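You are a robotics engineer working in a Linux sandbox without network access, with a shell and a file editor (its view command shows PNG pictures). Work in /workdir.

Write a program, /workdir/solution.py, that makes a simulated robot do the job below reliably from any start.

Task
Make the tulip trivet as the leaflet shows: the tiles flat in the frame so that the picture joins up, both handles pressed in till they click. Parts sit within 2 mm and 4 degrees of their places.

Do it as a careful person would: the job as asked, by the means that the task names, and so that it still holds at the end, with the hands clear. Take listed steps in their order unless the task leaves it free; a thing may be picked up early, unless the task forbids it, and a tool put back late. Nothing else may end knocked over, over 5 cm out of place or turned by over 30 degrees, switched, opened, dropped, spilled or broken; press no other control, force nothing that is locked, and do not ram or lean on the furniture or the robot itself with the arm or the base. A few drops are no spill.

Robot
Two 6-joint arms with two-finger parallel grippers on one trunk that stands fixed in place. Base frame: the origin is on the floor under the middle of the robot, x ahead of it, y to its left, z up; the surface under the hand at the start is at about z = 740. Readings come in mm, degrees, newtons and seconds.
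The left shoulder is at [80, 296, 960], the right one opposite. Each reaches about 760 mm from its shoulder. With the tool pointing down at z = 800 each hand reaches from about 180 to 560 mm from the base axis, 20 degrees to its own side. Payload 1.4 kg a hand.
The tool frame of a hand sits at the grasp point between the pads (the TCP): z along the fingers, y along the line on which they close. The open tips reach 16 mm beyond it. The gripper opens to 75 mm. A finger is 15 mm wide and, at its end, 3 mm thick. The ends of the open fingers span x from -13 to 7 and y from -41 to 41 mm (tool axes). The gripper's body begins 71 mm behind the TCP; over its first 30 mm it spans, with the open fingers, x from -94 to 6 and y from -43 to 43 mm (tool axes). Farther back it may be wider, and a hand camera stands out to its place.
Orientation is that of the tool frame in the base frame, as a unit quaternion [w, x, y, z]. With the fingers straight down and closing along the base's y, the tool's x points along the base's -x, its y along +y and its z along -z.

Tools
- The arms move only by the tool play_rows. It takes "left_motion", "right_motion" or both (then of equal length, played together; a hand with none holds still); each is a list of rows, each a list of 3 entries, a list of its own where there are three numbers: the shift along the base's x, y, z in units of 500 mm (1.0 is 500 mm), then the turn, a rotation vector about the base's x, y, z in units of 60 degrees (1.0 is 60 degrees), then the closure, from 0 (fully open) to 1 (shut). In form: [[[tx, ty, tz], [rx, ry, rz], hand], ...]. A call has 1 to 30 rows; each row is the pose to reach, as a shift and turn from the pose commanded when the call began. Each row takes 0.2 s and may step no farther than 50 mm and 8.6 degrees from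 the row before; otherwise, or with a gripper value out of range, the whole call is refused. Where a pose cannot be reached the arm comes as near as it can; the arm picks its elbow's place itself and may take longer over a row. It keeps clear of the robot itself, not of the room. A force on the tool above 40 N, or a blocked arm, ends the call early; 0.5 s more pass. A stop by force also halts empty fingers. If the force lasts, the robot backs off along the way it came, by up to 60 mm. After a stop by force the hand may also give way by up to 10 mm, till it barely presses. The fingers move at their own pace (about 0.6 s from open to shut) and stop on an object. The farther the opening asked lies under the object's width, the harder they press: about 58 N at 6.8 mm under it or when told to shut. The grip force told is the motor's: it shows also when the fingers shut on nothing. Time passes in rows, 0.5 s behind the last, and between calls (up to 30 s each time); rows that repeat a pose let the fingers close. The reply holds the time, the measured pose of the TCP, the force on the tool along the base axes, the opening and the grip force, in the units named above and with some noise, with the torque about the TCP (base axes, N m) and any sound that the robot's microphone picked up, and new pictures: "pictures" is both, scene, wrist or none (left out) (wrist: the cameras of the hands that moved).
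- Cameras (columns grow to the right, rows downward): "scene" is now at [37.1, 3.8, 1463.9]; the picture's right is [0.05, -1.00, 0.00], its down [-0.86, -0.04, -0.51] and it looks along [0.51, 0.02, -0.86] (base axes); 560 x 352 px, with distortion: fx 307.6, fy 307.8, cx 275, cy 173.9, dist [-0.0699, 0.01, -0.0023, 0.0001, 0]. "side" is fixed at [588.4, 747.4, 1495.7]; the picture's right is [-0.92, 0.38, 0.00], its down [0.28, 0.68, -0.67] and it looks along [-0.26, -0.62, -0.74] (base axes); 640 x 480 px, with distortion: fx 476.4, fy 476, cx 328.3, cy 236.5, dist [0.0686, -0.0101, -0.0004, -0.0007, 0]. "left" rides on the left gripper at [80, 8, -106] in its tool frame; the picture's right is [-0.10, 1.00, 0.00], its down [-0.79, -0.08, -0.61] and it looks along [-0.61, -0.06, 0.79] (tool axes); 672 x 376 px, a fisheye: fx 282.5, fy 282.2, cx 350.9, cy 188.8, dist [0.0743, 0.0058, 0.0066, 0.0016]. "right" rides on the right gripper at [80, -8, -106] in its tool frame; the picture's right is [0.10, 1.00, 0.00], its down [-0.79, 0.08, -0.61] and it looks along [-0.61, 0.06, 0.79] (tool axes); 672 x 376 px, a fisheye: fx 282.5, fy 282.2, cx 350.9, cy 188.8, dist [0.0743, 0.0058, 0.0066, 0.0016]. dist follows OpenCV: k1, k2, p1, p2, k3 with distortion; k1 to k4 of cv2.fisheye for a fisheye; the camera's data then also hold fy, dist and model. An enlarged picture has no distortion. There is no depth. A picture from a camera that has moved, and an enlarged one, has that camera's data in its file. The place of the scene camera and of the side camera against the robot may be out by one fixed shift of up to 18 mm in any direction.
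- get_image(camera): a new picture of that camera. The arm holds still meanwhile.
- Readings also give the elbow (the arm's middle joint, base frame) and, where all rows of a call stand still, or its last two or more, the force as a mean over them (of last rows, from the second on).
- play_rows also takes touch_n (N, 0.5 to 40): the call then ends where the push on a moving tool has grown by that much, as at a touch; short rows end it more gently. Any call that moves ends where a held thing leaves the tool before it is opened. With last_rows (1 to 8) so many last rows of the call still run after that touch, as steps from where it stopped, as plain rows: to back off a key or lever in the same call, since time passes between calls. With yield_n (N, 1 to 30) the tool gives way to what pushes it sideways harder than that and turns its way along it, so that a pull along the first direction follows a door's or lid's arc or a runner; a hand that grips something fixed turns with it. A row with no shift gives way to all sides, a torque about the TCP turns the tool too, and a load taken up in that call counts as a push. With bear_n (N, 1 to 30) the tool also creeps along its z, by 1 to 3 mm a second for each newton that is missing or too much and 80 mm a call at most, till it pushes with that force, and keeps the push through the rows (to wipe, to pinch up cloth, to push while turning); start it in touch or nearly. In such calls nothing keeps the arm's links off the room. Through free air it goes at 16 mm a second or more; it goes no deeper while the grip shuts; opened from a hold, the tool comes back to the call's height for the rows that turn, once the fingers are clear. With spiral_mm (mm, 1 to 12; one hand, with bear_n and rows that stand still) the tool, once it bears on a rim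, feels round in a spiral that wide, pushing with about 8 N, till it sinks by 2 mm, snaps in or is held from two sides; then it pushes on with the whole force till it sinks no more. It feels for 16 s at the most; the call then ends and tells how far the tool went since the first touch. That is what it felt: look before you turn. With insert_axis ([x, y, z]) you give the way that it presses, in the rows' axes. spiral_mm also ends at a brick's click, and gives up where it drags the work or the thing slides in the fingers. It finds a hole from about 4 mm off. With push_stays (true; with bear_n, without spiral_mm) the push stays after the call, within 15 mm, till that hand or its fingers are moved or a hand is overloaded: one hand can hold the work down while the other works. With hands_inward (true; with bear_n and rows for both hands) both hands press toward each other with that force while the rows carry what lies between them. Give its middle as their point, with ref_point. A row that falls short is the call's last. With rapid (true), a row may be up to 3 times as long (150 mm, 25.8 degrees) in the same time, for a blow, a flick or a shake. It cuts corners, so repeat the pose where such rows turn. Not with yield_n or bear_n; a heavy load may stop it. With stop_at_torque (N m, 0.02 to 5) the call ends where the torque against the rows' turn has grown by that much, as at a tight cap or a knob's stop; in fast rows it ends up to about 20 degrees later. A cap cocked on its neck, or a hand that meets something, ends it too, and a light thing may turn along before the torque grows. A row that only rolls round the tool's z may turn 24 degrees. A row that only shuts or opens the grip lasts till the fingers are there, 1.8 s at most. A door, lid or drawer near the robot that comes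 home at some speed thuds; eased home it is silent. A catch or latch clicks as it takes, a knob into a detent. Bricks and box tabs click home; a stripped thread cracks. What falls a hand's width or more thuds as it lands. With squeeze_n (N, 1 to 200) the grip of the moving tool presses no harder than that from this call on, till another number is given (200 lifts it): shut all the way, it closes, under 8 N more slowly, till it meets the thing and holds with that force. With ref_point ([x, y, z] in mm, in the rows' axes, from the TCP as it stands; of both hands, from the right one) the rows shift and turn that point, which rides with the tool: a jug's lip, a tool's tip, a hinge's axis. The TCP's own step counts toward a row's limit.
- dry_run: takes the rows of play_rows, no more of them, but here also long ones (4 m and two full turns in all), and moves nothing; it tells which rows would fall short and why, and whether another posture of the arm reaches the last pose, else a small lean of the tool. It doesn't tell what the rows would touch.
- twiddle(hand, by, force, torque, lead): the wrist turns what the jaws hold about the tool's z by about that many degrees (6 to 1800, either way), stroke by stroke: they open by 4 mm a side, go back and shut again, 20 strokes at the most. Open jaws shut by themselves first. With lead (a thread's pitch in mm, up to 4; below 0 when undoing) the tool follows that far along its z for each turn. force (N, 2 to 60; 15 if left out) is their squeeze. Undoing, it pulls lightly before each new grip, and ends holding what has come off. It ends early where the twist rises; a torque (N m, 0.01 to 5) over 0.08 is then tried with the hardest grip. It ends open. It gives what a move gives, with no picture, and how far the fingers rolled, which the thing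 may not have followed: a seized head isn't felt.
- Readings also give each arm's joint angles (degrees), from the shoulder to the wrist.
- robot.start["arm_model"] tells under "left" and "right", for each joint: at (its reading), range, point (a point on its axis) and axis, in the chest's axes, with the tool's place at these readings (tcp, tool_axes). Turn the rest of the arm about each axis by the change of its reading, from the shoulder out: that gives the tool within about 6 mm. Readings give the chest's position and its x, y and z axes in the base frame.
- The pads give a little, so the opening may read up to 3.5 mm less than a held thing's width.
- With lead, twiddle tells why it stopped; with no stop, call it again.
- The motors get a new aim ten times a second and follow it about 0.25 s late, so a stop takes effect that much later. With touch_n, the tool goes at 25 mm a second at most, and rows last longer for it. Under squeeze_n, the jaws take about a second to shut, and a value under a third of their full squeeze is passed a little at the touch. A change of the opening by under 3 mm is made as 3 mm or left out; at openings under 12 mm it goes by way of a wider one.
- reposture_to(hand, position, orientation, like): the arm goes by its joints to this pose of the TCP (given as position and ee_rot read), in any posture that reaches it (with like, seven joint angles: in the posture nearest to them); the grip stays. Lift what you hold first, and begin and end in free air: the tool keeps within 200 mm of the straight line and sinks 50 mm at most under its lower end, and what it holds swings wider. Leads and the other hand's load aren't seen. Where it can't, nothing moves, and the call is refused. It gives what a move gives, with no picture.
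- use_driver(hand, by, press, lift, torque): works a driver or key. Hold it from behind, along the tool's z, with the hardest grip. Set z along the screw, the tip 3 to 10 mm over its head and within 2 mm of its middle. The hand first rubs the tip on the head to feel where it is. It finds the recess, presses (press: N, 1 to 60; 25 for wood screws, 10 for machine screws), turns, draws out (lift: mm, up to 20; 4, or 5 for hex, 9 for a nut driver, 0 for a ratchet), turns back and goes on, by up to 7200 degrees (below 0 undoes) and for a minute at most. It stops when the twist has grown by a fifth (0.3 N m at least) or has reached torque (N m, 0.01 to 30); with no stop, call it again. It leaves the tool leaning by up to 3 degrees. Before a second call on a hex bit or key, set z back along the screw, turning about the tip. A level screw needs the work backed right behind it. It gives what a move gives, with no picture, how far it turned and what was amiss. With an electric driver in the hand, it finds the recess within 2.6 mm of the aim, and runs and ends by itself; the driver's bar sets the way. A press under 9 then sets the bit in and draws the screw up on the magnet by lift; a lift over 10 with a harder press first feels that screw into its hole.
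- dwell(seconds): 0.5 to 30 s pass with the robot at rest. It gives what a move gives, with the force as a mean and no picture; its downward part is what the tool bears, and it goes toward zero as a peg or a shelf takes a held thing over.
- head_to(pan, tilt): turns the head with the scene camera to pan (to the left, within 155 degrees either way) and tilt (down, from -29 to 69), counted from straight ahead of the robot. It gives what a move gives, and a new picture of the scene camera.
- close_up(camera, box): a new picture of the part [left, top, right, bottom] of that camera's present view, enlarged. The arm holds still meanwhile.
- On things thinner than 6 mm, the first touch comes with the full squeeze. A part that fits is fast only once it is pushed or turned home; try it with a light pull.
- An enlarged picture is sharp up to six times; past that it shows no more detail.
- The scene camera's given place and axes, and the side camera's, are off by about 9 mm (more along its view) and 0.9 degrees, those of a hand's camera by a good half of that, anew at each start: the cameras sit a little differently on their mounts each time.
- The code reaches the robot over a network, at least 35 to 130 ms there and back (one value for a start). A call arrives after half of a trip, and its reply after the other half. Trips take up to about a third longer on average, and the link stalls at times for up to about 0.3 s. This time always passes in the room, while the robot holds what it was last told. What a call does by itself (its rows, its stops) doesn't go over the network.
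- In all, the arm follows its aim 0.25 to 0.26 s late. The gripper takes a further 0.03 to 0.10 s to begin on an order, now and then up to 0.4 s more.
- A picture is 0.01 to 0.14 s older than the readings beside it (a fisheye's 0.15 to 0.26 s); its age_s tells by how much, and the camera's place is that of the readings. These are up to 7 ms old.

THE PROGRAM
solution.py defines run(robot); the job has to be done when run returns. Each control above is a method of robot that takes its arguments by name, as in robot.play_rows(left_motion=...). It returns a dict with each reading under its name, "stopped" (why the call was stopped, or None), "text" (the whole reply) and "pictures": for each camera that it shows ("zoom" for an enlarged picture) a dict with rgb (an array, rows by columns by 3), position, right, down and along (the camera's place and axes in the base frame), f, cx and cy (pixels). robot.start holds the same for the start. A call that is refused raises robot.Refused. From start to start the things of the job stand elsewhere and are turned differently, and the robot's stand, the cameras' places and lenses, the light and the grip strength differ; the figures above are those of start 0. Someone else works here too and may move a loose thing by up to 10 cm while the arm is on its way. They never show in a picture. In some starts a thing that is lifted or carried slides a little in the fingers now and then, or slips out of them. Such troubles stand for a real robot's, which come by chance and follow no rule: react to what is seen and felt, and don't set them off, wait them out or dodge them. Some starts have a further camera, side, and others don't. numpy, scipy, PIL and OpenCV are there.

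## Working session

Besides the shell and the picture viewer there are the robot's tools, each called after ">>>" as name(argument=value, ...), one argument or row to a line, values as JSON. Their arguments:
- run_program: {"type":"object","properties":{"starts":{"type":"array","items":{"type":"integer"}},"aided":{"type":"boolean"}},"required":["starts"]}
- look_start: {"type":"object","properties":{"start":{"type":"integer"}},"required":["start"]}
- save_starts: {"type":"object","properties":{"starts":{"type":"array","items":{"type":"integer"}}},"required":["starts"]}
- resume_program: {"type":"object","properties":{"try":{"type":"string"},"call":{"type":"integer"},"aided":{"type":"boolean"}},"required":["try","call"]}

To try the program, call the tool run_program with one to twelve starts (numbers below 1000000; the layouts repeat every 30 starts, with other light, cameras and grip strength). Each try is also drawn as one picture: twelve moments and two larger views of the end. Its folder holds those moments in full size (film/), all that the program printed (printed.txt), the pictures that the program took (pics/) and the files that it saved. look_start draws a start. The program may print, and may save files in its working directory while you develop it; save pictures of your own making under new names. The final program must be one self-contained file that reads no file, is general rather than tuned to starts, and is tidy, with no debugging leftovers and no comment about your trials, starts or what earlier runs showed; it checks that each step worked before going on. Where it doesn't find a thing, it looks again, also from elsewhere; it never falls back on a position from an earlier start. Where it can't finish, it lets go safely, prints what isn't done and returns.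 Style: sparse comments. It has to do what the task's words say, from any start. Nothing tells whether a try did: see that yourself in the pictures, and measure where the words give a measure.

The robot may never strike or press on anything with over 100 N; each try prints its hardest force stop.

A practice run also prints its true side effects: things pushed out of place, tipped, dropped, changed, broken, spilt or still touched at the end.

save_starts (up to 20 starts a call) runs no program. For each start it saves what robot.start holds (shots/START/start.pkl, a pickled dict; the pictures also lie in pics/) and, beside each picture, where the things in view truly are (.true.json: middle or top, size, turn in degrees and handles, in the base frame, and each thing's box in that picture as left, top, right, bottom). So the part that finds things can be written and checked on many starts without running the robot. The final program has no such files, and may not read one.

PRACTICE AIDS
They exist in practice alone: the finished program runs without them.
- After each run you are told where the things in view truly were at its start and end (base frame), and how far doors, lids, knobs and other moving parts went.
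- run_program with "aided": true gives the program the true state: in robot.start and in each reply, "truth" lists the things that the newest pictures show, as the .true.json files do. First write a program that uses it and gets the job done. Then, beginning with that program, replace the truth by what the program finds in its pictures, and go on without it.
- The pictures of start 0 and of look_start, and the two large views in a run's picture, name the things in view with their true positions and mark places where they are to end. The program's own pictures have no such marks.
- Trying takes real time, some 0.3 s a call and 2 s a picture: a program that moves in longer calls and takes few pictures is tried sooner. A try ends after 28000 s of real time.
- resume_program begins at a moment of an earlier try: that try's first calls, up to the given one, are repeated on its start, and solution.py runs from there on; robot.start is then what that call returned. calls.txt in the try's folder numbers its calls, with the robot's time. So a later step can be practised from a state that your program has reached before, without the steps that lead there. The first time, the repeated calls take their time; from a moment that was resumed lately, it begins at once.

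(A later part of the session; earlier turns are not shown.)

>>> run_program(
  starts=[6,7,8,9,10,11],
  aided=true,
)

```text
start 6: the program ran to its end; ended at 886 s after 384 calls; force stops 0; side effects: none; picture: runs/024_start6/film.png
truly, at the start (base frame, mm): yellow tulip tile middle [407.0, -483.0, 758.0], turned -141.0 degrees; red tulip tile middle [468.0, 66.0, 758.0], turned -123.0 degrees; purple tulip tile middle [547.0, 253.0, 757.0], turned -90.0 degrees; two-leaf tile middle [374.0, -328.0, 757.0], turned -137.0 degrees; stem tile middle [523.0, -330.0, 758.0], turned -180.0 degrees; one-leaf tile middle [588.0, 82.0, 755.0], turned -5.0 degrees; brass handle middle [398.0, 94.0, 759.0], turned -25.0 degrees; brass handle middle [537.0, -498.0, 752.0], turned -73.0 degrees
truly, at the end (base frame, mm): yellow tulip tile middle [507.0, -61.0, 767.0], turned -89.0 degrees; red tulip tile middle [507.0, -119.0, 767.0], turned -89.0 degrees; purple tulip tile middle [507.0, -178.0, 767.0], turned -90.0 degrees; two-leaf tile middle [449.0, -61.0, 767.0], turned -90.0 degrees; stem tile middle [449.0, -119.0, 767.0], turned -90.0 degrees; one-leaf tile middle [449.0, -178.0, 767.0], turned -90.0 degrees; brass handle middle [478.0, -230.0, 779.0], turned 90.0 degrees; brass handle middle [478.0, -8.0, 779.0], turned -90.0 degrees
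Offset red tulip [-2.23 -1.13 1.50 0.00 0.00 0.00]
Offset yellow tulip [-0.48 1.42 1.50 0.00 0.00 0.00]
Offset purple tulip [3.4 3.7 1.50 0.00 0.00 0.00]
SEAT purple tulip right 0 [-0.42 -0.38 -1.05] -> [2.14 0.68 2.27] [-0.14 -6.0 2.29] False
EASE purple tulip [2.10 0.87 2.35] [-0.01 -6.2 2.32] -> [2.20 0.99 2.31] [-0.33 -5.7 2.08] False
EASE purple tulip [2.13 0.93 2.33] [-0.29 -6.1 2.17] -> [2.21 1.03 2.35] [-0.26 -5.6 1.87] False
Offset stem [0.35 1.46 1.50 0.00 0.00 0.00]
Offset two-leaf [4.5 2.24 1.50 0.00 0.00 0.00]
SEAT two-leaf right 0 [-0.22 0.43 0.38] -> [4.3 2.14 5.5] [0.57 -0.77 0.07] False
EASE two-leaf [4.2 2.26 5.3] [0.29 -0.71 0.00] -> [4.3 2.11 5.3] [0.64 -0.44 -0.03] False
EASE two-leaf [4.0 2.57 5.0] [0.16 -0.86 0.13] -> [4.2 1.98 5.4] [0.49 -0.57 0.12] False
Offset one-leaf [-2.02 -2.86 1.50 0.00 0.00 6.0]
SEAT one-leaf right 0 [-0.13 -0.21 -0.34] -> [-1.46 -1.52 3.8] [-2.37 6.1 5.5] False
EASE one-leaf [-1.35 -1.60 3.2] [-2.19 6.0 5.7] -> [-0.85 -1.36 2.55] [-1.71 5.5 5.3] False
EASE one-leaf [-1.31 -1.50 2.99] [-1.61 5.9 5.5] -> [-1.06 -1.26 2.76] [-1.48 5.5 5.0] False
PRESS first handle right 22 [-1.90 -0.50 20.3] snap [-0.66 0.08 -2.10]
PRESS second handle left 22 [1.20 -1.00 20.4] snap [-0.38 -0.58 -1.12]
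The trivet is made.
End: calls 384 real 878 cpu 50

start 7: the program ran to its end; ended at 1477 s after 601 calls; force stops 0; side effects: none; picture: runs/024_start7/film.png
truly, at the start (base frame, mm): yellow tulip tile middle [470.0, -432.0, 758.0], turned 74.0 degrees; red tulip tile middle [428.0, 306.0, 756.0], turned 29.0 degrees; purple tulip tile middle [550.0, 273.0, 758.0], turned 126.0 degrees; two-leaf tile middle [445.0, -306.0, 758.0], turned 142.0 degrees; stem tile middle [577.0, -250.0, 758.0], turned 69.0 degrees; one-leaf tile middle [539.0, 139.0, 758.0], turned 104.0 degrees; brass handle middle [366.0, 8.0, 754.0], turned -179.0 degrees; brass handle middle [370.0, -370.0, 752.0], turned -158.0 degrees; trivet frame middle [478.0, -70.0, 760.0], turned -90.0 degrees; kit board middle [478.0, -70.0, 752.0], turned -90.0 degrees
truly, at the end (base frame, mm): yellow tulip tile middle [507.0, -12.0, 767.0], turned -90.0 degrees; red tulip tile middle [507.0, -70.0, 767.0], turned -90.0 degrees; purple tulip tile middle [507.0, -129.0, 767.0], turned -90.0 degrees; two-leaf tile middle [450.0, -12.0, 767.0], turned -90.0 degrees; stem tile middle [450.0, -69.0, 767.0], turned -90.0 degrees; one-leaf tile middle [449.0, -128.0, 767.0], turned -90.0 degrees; brass handle middle [479.0, 41.0, 779.0], turned -90.0 degrees; brass handle middle [478.0, -181.0, 779.0], turned 90.0 degrees
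Offset red tulip [-2.58 2.36 1.50 0.00 0.00 6.0]
  47 stopped in row 8 (right hand): the held thing left the tool; the commanded pose is now the None
Setback: the red tulip slipped out
Offset yellow tulip [0.17 -2.49 1.50 0.00 0.00 6.0]
  80 stopped in row 7 (right hand): the held thing left the tool; the commanded pose is now the None
Setback: the yellow tulip slipped out
Offset purple tulip [3.5 3.6 1.50 0.00 0.00 -3.0]
SEAT purple tulip right 0 [-0.27 0.06 -0.58] -> [0.87 1.56 2.40] [5.3 0.04 -2.58] False
EASE purple tulip [0.84 1.63 1.72] [5.3 -0.19 -2.65] -> [0.78 1.57 2.28] [5.1 0.11 -2.48] False
EASE purple tulip [0.68 1.62 1.58] [5.3 0.04 -2.43] -> [0.64 1.61 2.35] [5.4 -0.28 -2.33] False
Offset stem [3.5 0.02 1.50 0.00 0.00 0.00]
SEAT stem right 0 [-0.42 0.86 -0.60] -> [2.33 0.07 2.71] [-0.27 -5.8 0.20] False
EASE stem [2.50 0.34 2.57] [-0.03 -5.8 0.09] -> [1.10 -0.25 0.25] [-0.13 0.04 0.10] True
Offset two-leaf [-1.51 4.8 1.50 0.00 0.00 3.0]
SEAT two-leaf right 1 [-0.23 0.16 -1.33] -> [-0.12 4.2 2.51] [6.3 -0.30 2.30] False
EASE two-leaf [-0.21 3.9 2.59] [6.5 -0.66 2.18] -> [-0.16 3.6 3.0] [6.1 -0.96 2.09] False
EASE two-leaf [-0.25 3.8 2.44] [6.2 -0.88 2.06] -> [-0.25 3.5 2.88] [6.3 -1.09 1.90] False
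Setback: the fingers do not get round the one-leaf
Setback: the fingers do not get round the one-leaf
Offset one-leaf [0.64 1.36 1.50 0.00 0.00 0.00]
Setback: the fingers missed the first handle
PRESS first handle left 26 [-3.8 1.90 25.4] snap [1.63 -0.49 -0.95]
Setback: the fingers missed the second handle
PRESS second handle right 26 [0.20 -0.30 22.8] snap [-3.3 0.07 0.37]
The trivet is made.
End: calls 601 real 1398 cpu 77

start 8: the program ran to its end; ended at 939 s after 390 calls; force stops 0; side effects: none; picture: runs/024_start8/film.png
truly, at the start (base frame, mm): yellow tulip tile middle [554.0, -395.0, 756.0], turned 3.0 degrees; red tulip tile middle [362.0, 156.0, 753.0], turned -80.0 degrees; purple tulip tile middle [499.0, 344.0, 758.0], turned -95.0 degrees; two-leaf tile middle [403.0, -217.0, 758.0], turned -24.0 degrees; stem tile middle [519.0, -197.0, 758.0], turned 33.0 degrees; one-leaf tile middle [577.0, 155.0, 758.0], turned 19.0 degrees; brass handle middle [410.0, 239.0, 759.0], turned 85.0 degrees; brass handle middle [466.0, -321.0, 759.0], turned -19.0 degrees; trivet frame middle [478.0, -20.0, 760.0], turned -90.0 degrees; kit board middle [478.0, -20.0, 752.0], turned -90.0 degrees
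truly, at the end (base frame, mm): yellow tulip tile middle [507.0, 38.0, 767.0], turned -90.0 degrees; red tulip tile middle [508.0, -20.0, 767.0], turned -90.0 degrees; purple tulip tile middle [508.0, -79.0, 767.0], turned -90.0 degrees; two-leaf tile middle [450.0, 38.0, 767.0], turned -90.0 degrees; stem tile middle [449.0, -20.0, 767.0], turned -90.0 degrees; one-leaf tile middle [449.0, -79.0, 767.0], turned -90.0 degrees; brass handle middle [479.0, -131.0, 779.0], turned 90.0 degrees; brass handle middle [478.0, 91.0, 779.0], turned -90.0 degrees
Offset red tulip [-0.22 5.0 1.50 0.00 0.00 0.00]
SEAT red tulip right 0 [0.18 0.39 -0.53] -> [0.40 4.0 3.0] [5.7 -0.15 -0.01] False
EASE red tulip [0.41 4.3 2.19] [5.5 0.07 -0.03] -> [0.36 4.0 2.73] [5.5 0.03 -0.06] False
EASE red tulip [0.18 4.2 2.18] [5.4 -0.08 -0.10] -> [0.28 3.7 2.76] [5.5 0.02 -0.15] False
Offset yellow tulip [-2.48 -0.35 1.50 0.00 0.00 0.00]
Offset purple tulip [-2.10 1.36 1.50 0.00 0.00 3.0]
Offset stem [2.47 0.39 1.50 0.00 0.00 6.0]
Offset two-leaf [-4.7 1.68 1.50 0.00 0.00 0.00]
SEAT two-leaf right 0 [0.30 0.14 -1.39] -> [-2.76 -0.19 2.32] [-0.06 5.7 -1.49] False
EASE two-leaf [-3.4 0.22 2.20] [-0.22 5.7 -1.71] -> [-3.1 0.00 1.89] [-0.22 5.5 -1.42] False
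EASE two-leaf [-3.4 0.23 2.01] [-0.19 5.6 -1.45] -> [-3.4 0.03 2.27] [-0.16 5.7 -1.24] False
Offset one-leaf [3.3 -1.20 1.50 0.00 0.00 -3.0]
SEAT one-leaf left 0 [0.28 -0.03 0.61] -> [2.42 -0.26 2.10] [-0.20 -6.0 -1.37] False
EASE one-leaf [2.78 -0.21 1.81] [-0.20 -6.1 -1.77] -> [2.44 -0.03 2.46] [-0.97 -6.4 -2.22] False
EASE one-leaf [2.50 -0.08 1.79] [-0.36 -6.2 -1.66] -> [2.14 -0.02 2.36] [-0.94 -6.7 -2.13] False
PRESS first handle left 22 [-2.20 1.50 20.3] snap [-0.68 -2.46 -1.92]
PRESS second handle right 30 [1.90 0.10 26.2] snap [0.80 0.07 -1.74]
The trivet is made.
End: calls 390 real 907 cpu 46

start 9: the program ran to its end; ended at 821 s after 352 calls; force stops 0; side effects: none; picture: runs/024_start9/film.png
truly, at the start (base frame, mm): yellow tulip tile middle [532.0, -400.0, 758.0], turned -124.0 degrees; red tulip tile middle [413.0, 283.0, 758.0], turned -4.0 degrees; purple tulip tile middle [408.0, 109.0, 758.0], turned 68.0 degrees; two-leaf tile middle [391.0, -284.0, 758.0], turned -149.0 degrees; stem tile middle [540.0, -295.0, 758.0], turned 171.0 degrees; one-leaf tile middle [537.0, 141.0, 758.0], turned -10.0 degrees; brass handle middle [442.0, 192.0, 759.0], turned -93.0 degrees; brass handle middle [418.0, -417.0, 759.0], turned 31.0 degrees; trivet frame middle [478.0, -70.0, 760.0], turned -90.0 degrees; kit board middle [478.0, -70.0, 752.0], turned -90.0 degrees
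truly, at the end (base frame, mm): yellow tulip tile middle [507.0, -12.0, 767.0], turned -90.0 degrees; red tulip tile middle [507.0, -70.0, 767.0], turned -89.0 degrees; purple tulip tile middle [507.0, -128.0, 767.0], turned -90.0 degrees; two-leaf tile middle [449.0, -12.0, 767.0], turned -90.0 degrees; stem tile middle [449.0, -70.0, 767.0], turned -90.0 degrees; one-leaf tile middle [449.0, -128.0, 767.0], turned -90.0 degrees; brass handle middle [478.0, -181.0, 779.0], turned 90.0 degrees; brass handle middle [478.0, 41.0, 779.0], turned -89.0 degrees
Offset red tulip [1.24 0.84 1.50 0.00 0.00 -3.0]
Offset yellow tulip [-1.11 -1.01 1.50 0.00 0.00 0.00]
Offset purple tulip [-3.4 -0.68 1.50 0.00 0.00 6.0]
SEAT purple tulip right 0 [0.19 -0.55 0.22] -> [-2.68 -1.28 3.0] [-1.88 5.9 4.7] False
EASE purple tulip [-2.68 -1.22 2.59] [-1.90 5.8 4.7] -> [-2.90 -1.09 2.84] [-1.70 5.5 4.4] False
EASE purple tulip [-2.48 -1.10 2.29] [-1.47 5.4 4.5] -> [-2.87 -0.98 2.79] [-1.35 5.5 4.0] False
Offset stem [1.47 0.28 1.50 0.00 0.00 0.00]
Offset two-leaf [-2.33 -0.91 1.50 0.00 0.00 0.00]
SEAT two-leaf right 0 [0.30 -0.19 -2.14] -> [-2.23 -0.79 2.73] [-0.00 6.1 0.77] False
EASE two-leaf [-2.45 -0.60 2.39] [-0.06 5.8 0.61] -> [-2.13 -0.59 2.24] [0.03 5.7 0.60] False
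EASE two-leaf [-2.40 -0.53 2.29] [-0.04 5.7 0.49] -> [-2.08 -0.55 2.28] [0.05 5.8 0.51] False
Offset one-leaf [-1.50 0.01 1.50 0.00 0.00 3.0]
PRESS first handle right 34 [-3.2 -2.20 32.5] snap [2.47 0.04 -2.71]
PRESS second handle left 18 [-1.30 0.80 17.6] snap [0.46 -2.20 -1.69]
The trivet is made.
End: calls 352 real 790 cpu 44

start 10: the program ran to its end; ended at 2633 s after 903 calls; force stops 0; side effects: none; picture: runs/024_start10/film.png
truly, at the start (base frame, mm): yellow tulip tile middle [619.0, -298.0, 758.0], turned -169.0 degrees; red tulip tile middle [425.0, 234.0, 757.0], turned 15.0 degrees; purple tulip tile middle [424.0, 406.0, 756.0], turned 154.0 degrees; two-leaf tile middle [432.0, -182.0, 758.0], turned -27.0 degrees; stem tile middle [624.0, -162.0, 758.0], turned -151.0 degrees; one-leaf tile middle [566.0, 217.0, 758.0], turned 21.0 degrees; brass handle middle [548.0, 359.0, 759.0], turned 54.0 degrees; brass handle middle [512.0, -331.0, 755.0], turned -154.0 degrees; trivet frame middle [528.0, 30.0, 760.0], turned -90.0 degrees; kit board middle [528.0, 30.0, 752.0], turned -90.0 degrees
truly, at the end (base frame, mm): yellow tulip tile middle [628.0, 85.0, 767.0], turned -84.0 degrees; red tulip tile middle [635.0, 26.0, 767.0], turned -83.0 degrees; purple tulip tile middle [557.0, -31.0, 772.0], turned -90.0 degrees; two-leaf tile middle [502.0, -198.0, 752.0], turned -34.0 degrees; stem tile middle [693.0, -153.0, 758.0], turned -165.0 degrees; one-leaf tile middle [620.0, 213.0, 758.0], turned 28.0 degrees; brass handle middle [583.0, 352.0, 759.0], turned 62.0 degrees; brass handle middle [568.0, -370.0, 746.0], turned -98.0 degrees
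ht 0 [0.03 0.61 0.73] -> [0.03 0.10 7.0] [0.22 -0.97 0.06] False
EASE purple tulip [-1.17 -3.8 4.0] [-0.06 0.43 0.11] -> [-0.38 -2.80 6.3] [0.26 0.14 0.23] False
EASE purple tulip [-0.80 -4.0 4.0] [-0.07 0.45 0.17] -> [-1.52 -5.8 6.6] [-0.02 -0.01 0.03] False
SEAT purple tulip right 0 [-0.32 -0.57 -1.61] -> [-0.49 -0.67 7.1] [-0.10 -0.55 0.03] False
EASE purple tulip [-2.77 -3.1 4.5] [-0.36 0.76 0.21] -> [-0.94 -5.0 6.5] [-0.28 0.59 -0.13] False
EASE purple tulip [-2.43 -2.86 3.8] [-0.55 0.69 0.15] -> [-0.98 -4.6 6.5] [-0.20 0.63 -0.02] False
Setback: the purple tulip does not go in
SEAT purple tulip right 0 [0.71 0.28 0.18] -> [1.05 0.15 7.3] [0.25 -0.96 -0.09] False
EASE purple tulip [0.23 -3.9 4.6] [0.02 0.45 0.12] -> [0.74 -3.3 6.5] [0.02 0.04 0.15] False
EASE purple tulip [0.37 -3.8 4.0] [-0.01 0.40 0.12] -> [-0.96 -5.7 6.7] [0.04 0.07 -0.12] False
SEAT purple tulip right 0 [0.16 -0.16 -0.74] -> [0.23 -0.56 7.0] [0.32 -0.64 -0.00] False
EASE purple tulip [-0.73 -4.7 3.9] [-0.07 0.41 0.20] -> [-0.47 -4.2 6.6] [0.03 0.15 0.13] False
EASE purple tulip [-0.09 -4.8 4.2] [0.02 0.31 0.17] -> [-1.32 -6.6 6.9] [-0.10 0.04 -0.08] False
Setback: the purple tulip does not go in
SEAT purple tulip right 1 [-0.77 0.02 0.74] -> [-0.24 -0.39 7.4] [0.17 -0.16 -0.25] False
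EASE purple tulip [0.44 -4.9 3.9] [-0.14 0.52 0.05] -> [-1.45 -6.6 6.4] [0.02 0.38 -0.28] False
EASE purple tulip [0.70 -5.0 4.2] [-0.10 0.58 -0.05] -> [-0.12 -3.6 6.1] [0.08 0.34 0.04] False
SEAT purple tulip right 0 [-0.01 0.15 0.87] -> [-0.35 -0.16 7.2] [0.03 -0.86 0.01] False
EASE purple tulip [-0.52 -4.1 3.7] [-0.09 0.58 0.07] -> [0.78 -3.8 6.6] [-0.01 0.24 0.07] False
EASE purple tulip [0.65 -4.7 4.2] [-0.15 0.57 0.05] -> [1.09 -4.5 6.0] [0.00 0.31 -0.28] False
Setback: the purple tulip does not go in
SEAT purple tulip right 0 [-0.36 0.26 -2.52] -> [-0.04 -0.24 7.0] [0.04 -0.66 -0.07] False
EASE purple tulip [-5.9 1.78 4.2] [0.10 0.73 0.56] -> [-4.0 -1.10 6.6] [0.02 0.68 0.12] False
EASE purple tulip [-5.7 1.69 4.6] [-0.00 0.61 0.43] -> [-3.5 -0.84 6.8] [0.19 0.54 0.10] False
SEAT purple tulip right 0 [0.36 0.51 1.27] -> [0.68 0.37 7.1] [0.08 -1.31 0.09] False
EASE purple tulip [-5.9 2.20 4.4] [0.07 0.88 0.69] -> [-3.5 -0.55 6.5] [0.12 0.69 0.25] False
EASE purple tulip [-5.1 2.45 4.7] [-0.12 0.57 0.65] -> [-3.3 -0.43 6.9] [0.21 0.58 0.31] False
Setback: the purple tulip does not go in
Not done: purple tulip, stem, two-leaf, one-leaf, first handle, second handle
End: calls 903 real 2249 cpu 292

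start 11: the program ran to its end; ended at 1188 s after 508 calls; force stops 0; side effects: none; picture: runs/024_start11/film.png
truly, at the start (base frame, mm): yellow tulip tile middle [371.0, -436.0, 756.0], turned -133.0 degrees; red tulip tile middle [439.0, 166.0, 758.0], turned 28.0 degrees; purple tulip tile middle [545.0, 290.0, 758.0], turned 2.0 degrees; two-leaf tile middle [430.0, -308.0, 758.0], turned 44.0 degrees; stem tile middle [571.0, -247.0, 758.0], turned 174.0 degrees; one-leaf tile middle [523.0, 135.0, 758.0], turned 0.0 degrees; brass handle middle [383.0, 278.0, 752.0], turned 143.0 degrees; brass handle middle [469.0, -446.0, 753.0], turned -90.0 degrees; trivet frame middle [478.0, -70.0, 760.0], turned -90.0 degrees; kit board middle [478.0, -70.0, 752.0], turned -90.0 degrees; leaflet middle [737.0, 26.0, 873.0], turned -87.0 degrees
truly, at the end (base frame, mm): yellow tulip tile middle [507.0, -12.0, 767.0], turned -89.0 degrees; red tulip tile middle [507.0, -70.0, 767.0], turned -90.0 degrees; purple tulip tile middle [507.0, -128.0, 767.0], turned -90.0 degrees; two-leaf tile middle [449.0, -11.0, 767.0], turned -90.0 degrees; stem tile middle [449.0, -70.0, 767.0], turned -90.0 degrees; one-leaf tile middle [449.0, -128.0, 767.0], turned -90.0 degrees; brass handle middle [478.0, 41.0, 779.0], turned 90.0 degrees; brass handle middle [478.0, -181.0, 779.0], turned 90.0 degrees
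Offset red tulip [-2.50 -0.10 1.50 0.00 0.00 -3.0]
Offset yellow tulip [2.26 -1.07 1.50 0.00 0.00 0.00]
Offset purple tulip [4.8 -1.38 1.50 0.00 0.00 3.0]
SEAT purple tulip right 0 [-0.24 0.01 -0.52] -> [4.9 -1.79 5.1] [-0.33 0.08 2.92] False
EASE purple tulip [5.1 -1.79 4.5] [-0.31 0.11 3.0] -> [4.8 -1.81 5.0] [-0.21 -0.11 2.80] False
EASE purple tulip [4.9 -1.93 4.2] [-0.23 0.10 2.97] -> [5.1 -1.92 4.8] [-0.35 -0.04 2.75] False
Offset stem [-1.41 -0.50 1.50 0.00 0.00 6.0]
Offset two-leaf [2.09 -4.5 1.50 0.00 0.00 6.0]
SEAT two-leaf left 0 [-0.00 -0.86 -1.89] -> [2.00 -4.3 5.7] [-8.9 3.5 5.8] False
EASE two-leaf [1.38 -4.2 5.7] [-8.9 3.5 5.7] -> [1.66 -4.2 5.5] [-9.0 3.1 5.4] False
EASE two-leaf [1.31 -4.1 5.6] [-9.0 3.4 5.4] -> [1.66 -4.0 5.6] [-8.9 2.87 5.2] False
Offset one-leaf [5.0 -0.21 1.50 0.00 0.00 0.00]
SEAT one-leaf right 0 [0.19 -0.13 -0.43] -> [1.66 -0.15 2.59] [-1.39 -6.3 -2.78] False
EASE one-leaf [1.41 -0.27 2.50] [-0.65 -5.2 -2.21] -> [1.63 -0.31 2.89] [-1.02 -5.5 -2.51] False
EASE one-leaf [1.43 -0.23 2.12] [0.01 -4.9 -1.83] -> [1.59 -0.24 2.90] [-1.08 -5.6 -2.35] False
  308 stopped in row 8 (right hand): the held thing left the tool; the commanded pose is now the None
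Setback: the first handle slipped out
Setback: the fingers missed the first handle
PRESS first handle right 22 [-4.0 -1.10 20.4] snap [1.02 0.21 -8.1]
Room for second handle [-111.5 345.9 -3.4] None
Setback: no grip reaches the second handle
Room for second handle [-111.8 345.8 -3.6] None
Setback: no grip reaches the second handle
PRESS second handle right 26 [0.40 0.70 24.6] snap [2.38 -0.68 -4.2]
The trivet is made.
End: calls 508 real 1130 cpu 78
```

View /workdir/runs/024_start10/film.png

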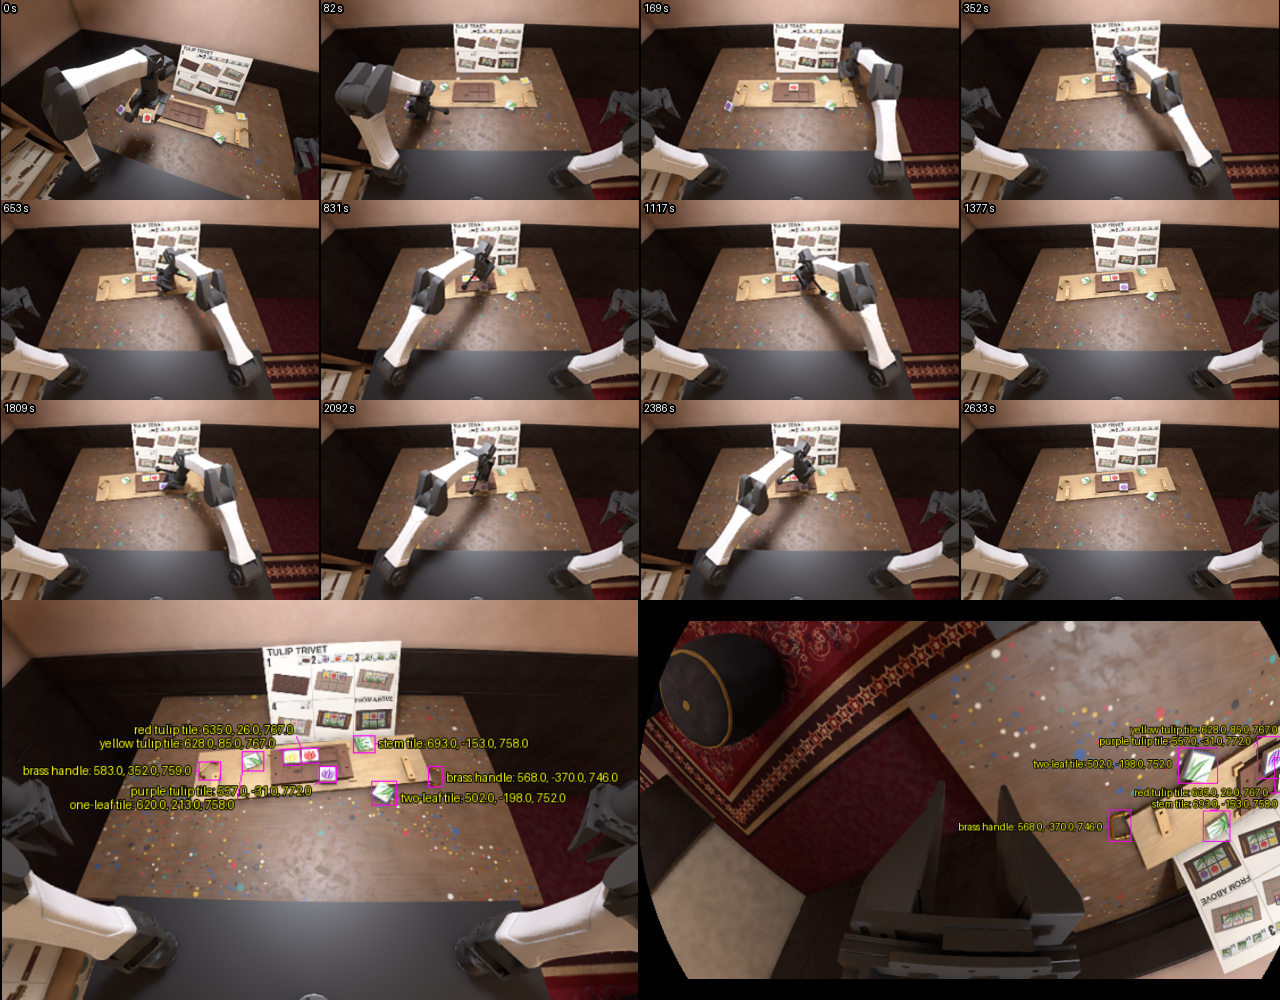

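```bash
cd /workdir && sed -n 1,135p runs/024_start10/log.txt | grep -v '  go ' | sed -n 22,110p | cut -c1-150
```

```text
 30  14   gripped 53.00 22.00
 30  14 Offset red tulip [-3.5 0.13 1.50 0.00 0.00 0.00]
 31  14   reply play_rows stopped in row 7 (left hand): the held thing left the tool; the commanded pose is now the measured one
 31  14 setback: the red tulip slipped out
 38  14 survey {'yellow': ([91.0, -328.0, 10.0], 0), 'red tu': ([-156.0, 269.0, 8.0], 4), 'purple': ([-106.0, 376.0, 8.0], 26), 'one-le': ([38.0, 187.
 38  14 plan red tulip left 3.63 67.00 lean 16.19 [0.00 0.00 -2.64] False
 40  14   kit left 0.98 [-0.65 0.84 -0.20] [-0.30 0.06 -0.07] [0.64 2.40 2.06 0.25 0.35 0.28]
 40  16   spot red tulip 0.98 [4.9 3.5 -10.0] [4.2 0.80 1.60]
 40  16 plan red tulip left 2.67 67.00 lean 20.30 [0.00 0.00 -2.64] False
 42  16   kit left 0.92 [0.57 -0.40 -0.30] [-0.23 -0.07 0.23] [1.62 2.74 2.46 0.29 0.44 0.33]
 42  18   spot red tulip 0.96 [0.24 -0.29 -0.43] [-0.16 -0.04 0.11]
 42  18   at grip [-0.24 0.24 0.61] [-0.02 0.07 0.09]
 43  18   gripped 53.00 23.70
 46  18   kit left 0.90 [-0.74 1.63 -1.25] [0.32 -0.12 0.07] [0.09 0.07 0.05 0.03 0.05 0.05]
 46  20   spot red tulip 0.88 [0.21 -0.90 -0.27] [-0.05 -0.07 -0.08]
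 53  20   kit left 0.90 [-0.48 0.36 -0.14] [0.06 -0.06 -0.05] [0.09 0.07 0.04 0.03 0.05 0.05]
 53  22   spot red tulip 0.89 [-0.06 0.00 0.04] [-0.03 0.02 -0.02]
 53  22   at hover [-0.55 -0.26 -0.78] [0.01 0.14 0.03] [-30.2 66.9 42.6 49.0 9.5 29.6]
 56  22   kit left 0.96 [-0.98 -0.11 -2.60] [-0.17 -0.09 -0.15] [0.13 0.12 0.06 0.05 0.06 0.06]
 56  24   spot red tulip 0.96 [0.48 -0.32 -0.02] [0.05 0.01 0.04]
 56  24 seat red tulip left 0 [-0.55 -0.26 -0.78] -> [0.48 -0.32 -0.02] [0.05 0.01 0.04] True
 56  24 plan yellow tulip right 5.47 67.00 lean 20.39 [0.00 0.00 -2.64] True
 61  24   kit right 0.98 [1.09 -0.04 1.15] [0.01 0.18 -0.14] [1.48 0.41 1.33 0.39 0.24 0.38]
 61  26   spot yellow tulip 0.89 [0.27 0.42 -0.28] [-0.05 0.76 -0.09]
 61  26 plan yellow tulip right 4.50 67.00 lean 19.64 [0.00 0.00 -2.64] True
 63  26   kit right 0.96 [1.00 -0.42 1.40] [0.25 -0.15 0.08] [0.92 0.15 0.68 0.20 0.23 0.25]
 63  28   spot yellow tulip 0.85 [-0.01 -0.05 -0.42] [0.12 0.53 0.38]
 63  28   at grip [1.89 -1.91 1.62] [-0.09 -0.71 -0.35]
 66  28   kit right 0.97 [0.06 0.08 -1.48] [0.11 -0.05 0.21] [0.85 0.12 0.62 0.18 0.22 0.23]
 66  30   spot yellow tulip 0.84 [0.29 0.06 0.74] [0.06 -0.19 -0.00]
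 66  30   at grip [0.20 -0.61 -0.20] [-0.26 0.14 0.44]
 67  30   gripped 53.40 23.60
 70  30   kit right 0.86 [0.43 -3.3 -0.34] [-0.25 0.22 0.21] [0.38 0.95 0.28 0.10 0.10 0.22]
 70  32   spot yellow tulip 0.75 [1.14 -0.30 -0.67] [0.04 -0.69 0.26]
 73  32 plan yellow tulip left 2.05 67.00 lean 20.00 [0.00 0.00 -2.64] False
 78  32   kit left 0.85 [-2.36 -0.31 -3.1] [0.14 -0.13 0.04] [0.10 0.24 0.31 0.06 0.10 0.05]
 78  34   spot yellow tulip 0.93 [-1.79 -1.50 -0.91] [-0.15 0.21 -0.29]
 78  34 plan yellow tulip left 1.09 67.00 lean 20.23 [0.00 0.00 -2.64] False
 80  34   kit left 0.78 [-0.41 2.19 0.32] [0.68 -0.77 0.22] [0.07 0.27 0.36 0.07 0.12 0.07]
 80  36   spot yellow tulip 0.88 [-0.26 0.75 0.29] [0.46 -0.19 0.05]
 80  36   at grip [2.61 -0.16 2.00] [-0.32 -0.50 0.12]
 83  36   kit left 0.77 [0.25 -1.58 -0.53] [-0.24 0.17 -0.27] [0.06 0.33 0.26 0.08 0.14 0.06]
 83  38   spot yellow tulip 0.89 [0.21 -0.35 -0.67] [-0.15 -0.09 -0.08]
 83  38   at grip [-0.34 -0.82 0.70] [0.07 -0.11 -0.24]
 84  38   gripped 53.00 22.30
 84  38 Offset yellow tulip [-0.46 -2.46 1.50 0.00 0.00 6.0]
 87  38   kit left 0.96 [1.53 0.23 1.66] [0.06 -0.23 0.13] [0.09 0.07 0.07 0.04 0.05 0.05]
 87  40   spot yellow tulip 0.80 [1.01 -0.39 -4.1] [-0.48 2.28 -0.39]
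 90  40   kit left 0.95 [0.51 -0.00 0.10] [-0.04 0.14 -0.14] [0.10 0.07 0.06 0.03 0.05 0.05]
 90  42   spot yellow tulip 0.80 [-0.30 -0.03 0.17] [0.02 -0.12 -0.15]
 90  42   at hover [0.13 -0.44 0.53] [0.03 -0.12 -0.31] [-25.5 55.1 64.7 36.7 11.6 30.2]
 93  42   kit left 0.95 [-0.30 -0.86 -2.27] [-0.05 -0.05 -0.07] [0.13 0.10 0.08 0.04 0.06 0.05]
 93  44   spot yellow tulip 0.92 [-1.14 -0.20 0.63] [-0.03 0.09 -0.53]
 93  44 seat yellow tulip left 0 [0.13 -0.44 0.53] -> [-1.14 -0.20 0.63] [-0.03 0.09 -0.53] True
 93  44 plan purple tulip left 6.45 67.00 lean 25.63 [0.00 0.00 -4.6] True
 95  44   kit left 0.98 [2.07 -1.62 1.93] [-0.52 -0.36 -0.07] [0.54 0.54 0.54 0.05 0.10 0.07]
 95  46   spot purple tulip 0.95 [-0.27 1.90 -0.48] [0.06 0.60 -0.07]
 95  46 plan purple tulip left 5.47 67.00 lean 25.07 [0.00 0.00 -4.6] True
 97  46   kit left 0.98 [-0.20 -0.58 0.61] [0.07 -0.03 0.08] [0.99 0.62 0.59 0.05 0.10 0.12]
 97  48   spot purple tulip 0.97 [-0.04 -0.02 0.06] [0.14 -0.06 0.12]
 97  48   at grip [0.97 0.79 1.27] [-0.13 -0.19 0.03]
 99  48   kit left 0.98 [-0.05 -0.50 0.01] [-0.08 0.03 0.07] [0.99 0.61 0.60 0.05 0.11 0.12]
 99  50   spot purple tulip 0.97 [0.05 -0.02 0.06] [-0.16 0.05 -0.24]
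 99  50   at grip [-0.03 0.87 0.66] [0.38 0.06 0.37]
100  50   gripped 53.30 24.10
103  50   kit left 0.77 [-1.62 -0.54 -3.2] [0.18 -0.03 0.00] [0.09 0.28 0.41 0.08 0.17 0.03]
103  52   spot purple tulip 0.95 [0.44 -0.51 -0.18] [-0.44 -0.08 0.61]
106  52 plan purple tulip right 3.40 67.00 lean 30.00 [0.00 0.00 -1.81] False
111  52   kit right 0.95 [-0.40 0.39 0.26] [-0.09 0.07 -0.12] [0.16 0.53 0.47 0.08 0.20 0.06]
111  54   spot purple tulip 0.95 [0.02 2.30 0.44] [0.18 0.41 -0.75]
111  54 plan purple tulip right 2.44 67.00 lean 30.43 [0.00 0.00 -1.81] False
113  54   kit right 0.78 [-0.57 -0.10 -0.54] [-0.05 -0.07 0.14] [0.07 0.50 0.17 0.12 0.16 0.09]
113  56   spot purple tulip 0.93 [-0.28 0.74 -0.50] [-0.23 -0.13 0.09]
```

```bash
cd /workdir && sed -n '/^113  56/,/^150 /p' runs/024_start10/log.txt | head -50 | cut -c1-150; cat src/kit.py
```

```text
113  56   spot purple tulip 0.93 [-0.28 0.74 -0.50] [-0.23 -0.13 0.09]
113  56   at grip [-1.76 -2.74 -1.88] [-0.18 0.92 -0.24]
114  56   go right [0.51 1.25 0.87] [0.13 -0.12 0.08] [0.44 -0.88 0.09 -0.59 0.02 -1.03]
115  56   kit right 0.78 [0.65 -2.49 1.15] [-0.97 -0.19 0.44] [0.15 0.85 0.33 0.07 0.17 0.06]
115  58   spot purple tulip 0.91 [0.04 -0.59 0.11] [-0.54 -0.18 0.50]
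115  58   at grip [0.72 1.09 0.98] [0.07 -0.13 -0.15]
116  58   gripped 53.00 21.20
116  58 Offset purple tulip [-0.87 -1.22 1.50 0.00 0.00 3.0]
118  58   go right [-42.1 13.6 -3.0] [1.79 8.4 4.3] [0.42 -0.91 0.25 -0.64 0.01 -1.04]
119  58   go right [-38.9 12.7 -9.2] [0.30 9.0 3.6] [0.42 -0.91 0.25 -0.64 0.01 -1.04]
120  58   kit right 0.76 [-5.9 5.0 0.52] [0.27 0.54 0.88] [0.09 0.09 0.08 0.03 0.06 0.05]
120  60   spot purple tulip 0.84 [-2.09 -0.61 -2.41] [0.39 -10.0 1.13]
121  60   go right [78.2 -28.5 -3.0] [-3.8 -15.7 -7.4] [0.42 -0.91 0.25 -0.64 0.01 -1.04]
122  60   go right [-0.72 1.92 4.3] [0.72 -0.38 -0.16] [0.42 -0.91 0.25 -0.64 0.01 -1.04]
123  60   go right [2.38 1.93 10.1] [0.94 -0.74 -0.17] [0.40 -0.39 -0.45 -0.21 -0.12 -0.89]
124  60   go right [0.60 1.67 0.89] [0.45 -0.17 0.00] [0.43 0.05 -0.47 -0.19 -0.28 -0.80]
125  60   go right [1.10 0.59 2.23] [0.11 -0.40 -0.05] [0.42 0.10 -0.51 -0.06 -0.39 -0.75]
126  60   go right [0.12 -0.33 1.39] [0.04 -0.06 -0.29] [0.41 0.22 -0.55 0.04 -0.35 -0.73]
127  60   kit right 0.23 [-7.1 7.5 0.50] [-0.14 3.8 0.86] [0.22 0.16 0.20 0.07 0.14 0.09]
127  62   spot purple tulip 0.80 [-1.87 -0.28 1.78] [2.19 3.9 0.32]
127  62   at hover [-1.73 -0.61 3.2] [2.22 3.8 0.03] [28.4 68.2 39.3 52.1 -6.5 -29.1]
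128  62   go right [0.03 0.77 -0.50] [0.24 -0.16 0.12] [0.42 0.30 -0.59 0.01 -0.31 -0.63]
129  62   go right [-0.50 0.16 3.3] [-0.10 -0.06 0.04] [0.41 0.39 -0.84 0.28 -0.37 -0.65]
130  62   go right [0.56 0.17 1.97] [0.40 -0.16 -0.09] [0.38 0.52 -0.81 0.11 -0.33 -0.65]
131  62   kit right 0.31 [-0.31 4.7 -2.85] [1.16 -0.04 -5.5] [0.21 0.19 0.15 0.07 0.21 0.10]
131  64   spot purple tulip 0.82 [-0.46 0.02 0.17] [-0.08 0.65 0.27]
131  64   at hover [0.14 0.27 2.14] [0.32 0.49 0.18] [29.4 64.9 46.9 45.3 -10.5 -29.1]
134  64   kit right 0.31 [-2.48 8.3 -1.93] [-0.68 3.3 -1.16] [0.31 0.27 0.17 0.08 0.16 0.11]
134  66   spot purple tulip 0.96 [-0.63 -1.25 6.7] [0.22 0.34 2.64]
134  66 SEAT purple tulip right 1 [0.14 0.27 2.14] -> [-0.63 -1.25 6.7] [0.22 0.34 2.64] False
134  66 plan purple tulip right 1.35 22.00 lean 27.66 [0.00 0.00 5.0] True
135  66   go right [3.4 1.56 6.1] [0.26 -0.70 0.01] [0.42 0.69 -0.97 0.25 -0.43 -0.62]
136  66   go right [2.85 1.69 4.1] [0.45 -0.44 0.18] [0.41 0.70 -0.52 0.08 -0.38 -0.65]
137  66   kit right 0.27 [2.66 5.2 0.35] [-0.23 4.0 1.26] [0.49 0.39 0.28 0.10 0.23 0.15]
137  68   spot purple tulip 0.96 [-3.3 1.48 -2.58] [-0.15 0.36 0.47]
137  68 plan purple tulip right 1.30 22.00 lean 27.30 [0.00 0.00 5.0] True
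138  68   go right [-0.66 0.35 1.79] [0.18 -0.19 0.04] [0.42 0.68 -0.16 0.01 -0.49 -0.72]
142  68   kit right 0.26 [-0.33 8.6 -1.37] [-1.20 3.3 0.51] [0.26 0.25 0.17 0.07 0.15 0.09]
142  70   spot purple tulip 0.95 [-3.2 0.32 6.6] [0.49 0.52 3.1]
142  70 EASE purple tulip [-3.9 0.23 4.2] [0.07 0.70 3.1] -> [-3.2 0.32 6.6] [0.49 0.52 3.1] False
142  70 plan purple tulip right 1.35 22.00 lean 27.50 [0.00 0.00 5.0] True
143  70   go right [0.41 0.00 -1.03] [0.02 -0.05 -0.00] [0.40 0.89 -0.42 0.16 -0.51 -0.71]
144  70   kit right 0.27 [1.89 5.2 1.31] [-0.10 4.1 0.76] [0.39 0.28 0.24 0.08 0.21 0.12]
144  72   spot purple tulip 0.96 [-1.12 -0.17 -3.5] [-0.36 0.24 0.17]
144  72 plan purple tulip right 1.27 22.00 lean 27.24 [0.00 0.00 5.0] True
145  72   go right [1.34 0.87 3.3] [0.10 -0.50 0.02] [0.41 0.85 -0.45 0.25 -0.51 -0.71]
149  72   kit right 0.28 [-1.61 8.0 -1.68] [-1.06 4.0 0.34] [0.36 0.23 0.16 0.07 0.13 0.10]
149  74   spot purple tulip 0.96 [-2.89 0.02 7.1] [0.50 0.52 2.97]
149  74 EASE purple tulip [-4.3 0.15 3.2] [0.14 0.76 3.2] -> [-2.89 0.02 7.1] [0.50 0.52 2.97] False
149  74 plan purple tulip right 2.51 67.00 lean 29.50 [0.00 0.00 -1.81] False


# ---------------------------------------------------------------- the kit: board and frame
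# All planning is in the kit's axes: origin on the board under the frame's middle, x away from the robot, z up.

BOARD, TABLE, BOARD_HEIGHT = (100.0, 370.0), -13.0, 753.0
FRAME, FRAME_TOP, POCKET_FLOOR, PITCH = (69.0, 127.0), 14.0, 9.0, 58.0
POCKET_HALF, WALL_TOP = 27.6, (27.8, 12.8)
HOLE_X, HOLE_Y = 32.0, 111.0
HOLDER, HOLDERS_AT, HOLDER_TOP = (45.0, 11.0), ((-50.0, 300.0), (-50.0, -305.0)), 12.0


def box_outline(half, eye, z, step, corner, facing, centre=(0, 0)):
    """Points, tangents and outward directions along those sides of a rectangle that face the eye, or away."""
    pts, dirs, outs = [np.zeros((0, 3))], [np.zeros((0, 3))], [np.zeros((0, 3))]
    for axis, sign in ((0, 1), (0, -1), (1, 1), (1, -1)):
        out, along = sign * np.eye(3)[axis], np.eye(3)[1 - axis]
        n = int(2 * (half[1 - axis] - corner) / step) + 1
        t = np.linspace(-1, 1, n) * (half[1 - axis] - corner)
        p = np.append(centre, z) + out * half[axis] + t[:, None] * along
        sight = eye - p[0]
        if facing == (sight @ out > 0.06 * sight[2]):
            if sight @ out < 0:
                p += 0.5 * (unit(out * sight[2] - UP * (sight @ out)) - out - UP)
            pts.append(p)
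            dirs.append(np.tile(along, (n, 1)))
            outs.append(np.tile(out, (n, 1)))
    return np.concatenate(pts), np.concatenate(dirs), np.concatenate(outs)


def hole_outlines(eye):
    """The far rims of the four bores, where the countersink meets the dark."""
    pts, dirs, outs = [], [], []
    for x in (-HOLE_X, HOLE_X):
        for y in (-HOLE_Y, HOLE_Y):
            c = np.array([x, y, FRAME_TOP - 2.0])
            sight = c - eye
            steep = np.hypot(*sight[:2]) < -0.9 * sight[2]
            a = np.arctan2(sight[1], sight[0]) + np.radians(np.arange(-180, 180, 30) if steep else np.arange(-75, 76, 30))
            out = np.stack([np.cos(a), np.sin(a), 0 * a], 1)
            pts.append(c + 2.5 * out)
            dirs.append(np.cross(UP, out))
            outs.append(out)
    return np.concatenate(pts), np.concatenate(dirs), np.concatenate(outs)


def wall_outlines(eye, focal, offset, z, inward):
    """A line along each pocket wall that faces the eye."""
    pts, dirs, outs = [np.zeros((0, 3))], [np.zeros((0, 3))], [np.zeros((0, 3))]
    for row in (-0.5, 0.5):
        for column in (-1, 0, 1):
            for out in np.array([[1.0, 0, 0], [-1, 0, 0], [0, 1, 0], [0, -1, 0]]):
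                along = np.cross(UP, out)
                p = [row * PITCH, column * PITCH, z] + offset * out + np.arange(-21, 22, 6)[:, None] * along
                sight = p - eye
                p = p[4.0 * focal * (sight @ out) / (sight ** 2).sum(1) > 2.0]
                pts.append(p)
                dirs.append(np.tile(along, (len(p), 1)))
                outs.append(np.tile(-out if inward else out, (len(p), 1)))
    return np.concatenate(pts), np.concatenate(dirs), np.concatenate(outs)


def kit_terms(view, K, reach):
    eye = apply(inv(K), view.T[:3, 3])
    parts = [(box_outline(FRAME, eye, FRAME_TOP - 1.0, 3.0, 21.0, False), onto_board, 1.0, 2.0),
             (box_outline(BOARD, eye, -0.5, 8.0, 4.0, False), off_board, 0.5, 2.0)]
    if reach > 3:
        parts += [(wall_outlines(eye, view.f[0], POCKET_HALF, POCKET_FLOOR + 2.3, True), dark_line, 1.0, 2.0),
                  (box_outline(FRAME, eye, FRAME_TOP / 2, 3.0, 21.0, True), onto_board, 0.4 if reach > 6 else 0.02, 2.0),
                  (box_outline(BOARD, eye, TABLE / 2, 8.0, 4.0, True), off_board, 0.4 if reach > 6 else 0.02, 2.0)]
    else:
        parts += [(box_outline(FRAME, eye, 0.0, 3.0, 21.0, True), rising, 0.5, 2.0),
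                  (box_outline(np.subtract(FRAME, 0.45), eye, FRAME_TOP - 0.7, 3.0, 21.0, True), changing, 0.5, 2.0),
                  (box_outline(BOARD, eye, -0.5, 8.0, 4.0, True), falling, 0.3, 2.0),
                  (wall_outlines(eye, view.f[0], POCKET_HALF, POCKET_FLOOR, True), rising, 0.6, 2.0),
                  (wall_outlines(eye, view.f[0], *WALL_TOP, False), rising, 0.6, 2.0),
                  (hole_outlines(eye), rising, 1.0, 0.3)]
    terms, count = [], 0.0
    for (pts, dirs, outs), slope, worth, spread in parts:
        seen = view.sees(view.project(pts, K), 4)
        if spread < 1:
            seen &= np.linalg.norm(pts - eye, axis=1) < 0.8 * view.f[0]
        if seen.any():
            uv, nor, strength = find_edges(view, K, pts[seen], dirs[seen], outs[seen], reach, slope, spread)
            terms.append((view, pts[seen], uv, nor, worth * np.clip(strength / 0.06 - 0.3, 0, 1)))
            count += worth * seen.sum()
    return terms, count


def fit_kit(views, K, reaches, prior=None, pivot=(0, 0, 0)):
    """The kit's pose as the views show it, the share of its edges found, and the fit's stiffness."""
    for reach in reaches:
        found = [kit_terms(v, K, reach) for v in views]
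        terms = [t for f in found for t in f[0]]
        if not terms:
            return K, 0.0, np.zeros((6, 6))
        K, misfit, H = settle(K, terms, max(0.5, reach / 3), prior, pivot)
    weight = np.concatenate([t[4] for t in terms])
    return K, (weight * (np.abs(misfit) < 1.0)).sum() / sum(f[1] for f in found), H


def top_view(view, T, xs, ys):
    """The plane z = 0 of T as seen from above, rows along xs and columns along ys."""
    grid = np.stack([*np.meshgrid(xs, ys, indexing='ij'), np.zeros((len(xs), len(ys)))], -1)
    uv = view.project(grid, T)
    return view.sample(uv), view.sees(uv)


def search_kit(view):
    """The kit's rough pose in the base frame: a light board with a dark frame in its middle."""
    step = 4.0
    x, y = np.meshgrid(np.arange(-124, 125, step), np.arange(-392, 393, step), indexing='ij')
    board = (np.abs(x) < BOARD[0]) & (np.abs(y) < BOARD[1])
    frame = (np.abs(x) < FRAME[0]) & (np.abs(y) < FRAME[1])
    pattern = (board & ~frame).astype(np.float32)
    xs, ys = np.arange(-380, 381, step), np.arange(-760, 761, step)
    best = (0.0, None)
    for yaw in range(-30, 31, 3):
        T = pose(rz(yaw), [480, 0, BOARD_HEIGHT])
        match = cv2.matchTemplate(np.log(brightness(top_view(view, T, xs, ys)[0])), pattern, cv2.TM_CCOEFF_NORMED)
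        _, score, _, (j, i) = cv2.minMaxLoc(match)
        if score > best[0]:
            best = (score, T @ pose(None, [xs[i] - x[0, 0], ys[j] - y[0, 0], 0]))
    return best[1]


LEAFLET, SHEET_HALF, SHEET_UP = 'leaflet', 210.0, unit([1.0, 0.0, 1.9])


def find_leaflet(view):
    """The pose of the middle of the leaflet's foot: a pale sheet that leans back behind the board."""
    foot, side = np.linspace(-200, 200, 21)[:, None] * [0, 1, 0], np.arange(15, 120, 15)[:, None] * SHEET_UP
    inside, outside = (np.concatenate([foot + (SHEET_UP * d if d > 0 else [d, 0, 0]), side + [0, SHEET_HALF - d, 0],
                                       side - [0, SHEET_HALF - d, 0]]) for d in (5, -7))
    places = np.stack(np.meshgrid(np.arange(110, 260, 4), np.arange(-220, 221, 5), [TABLE]), -1).reshape(-1, 1, 3)
    best = (-np.inf, None)
    for yaw in range(-16, 17, 2):
        a, b = (np.log(view.sample(view.project(places + pts @ rz(-yaw)), 1.0).min(-1) + 10).mean(1) for pts in (inside, outside))
        best = max(best, ((a - b).max(), pose(rz(yaw), places[np.argmax(a - b), 0])), key=lambda fit: fit[0])
    return best[1]
```

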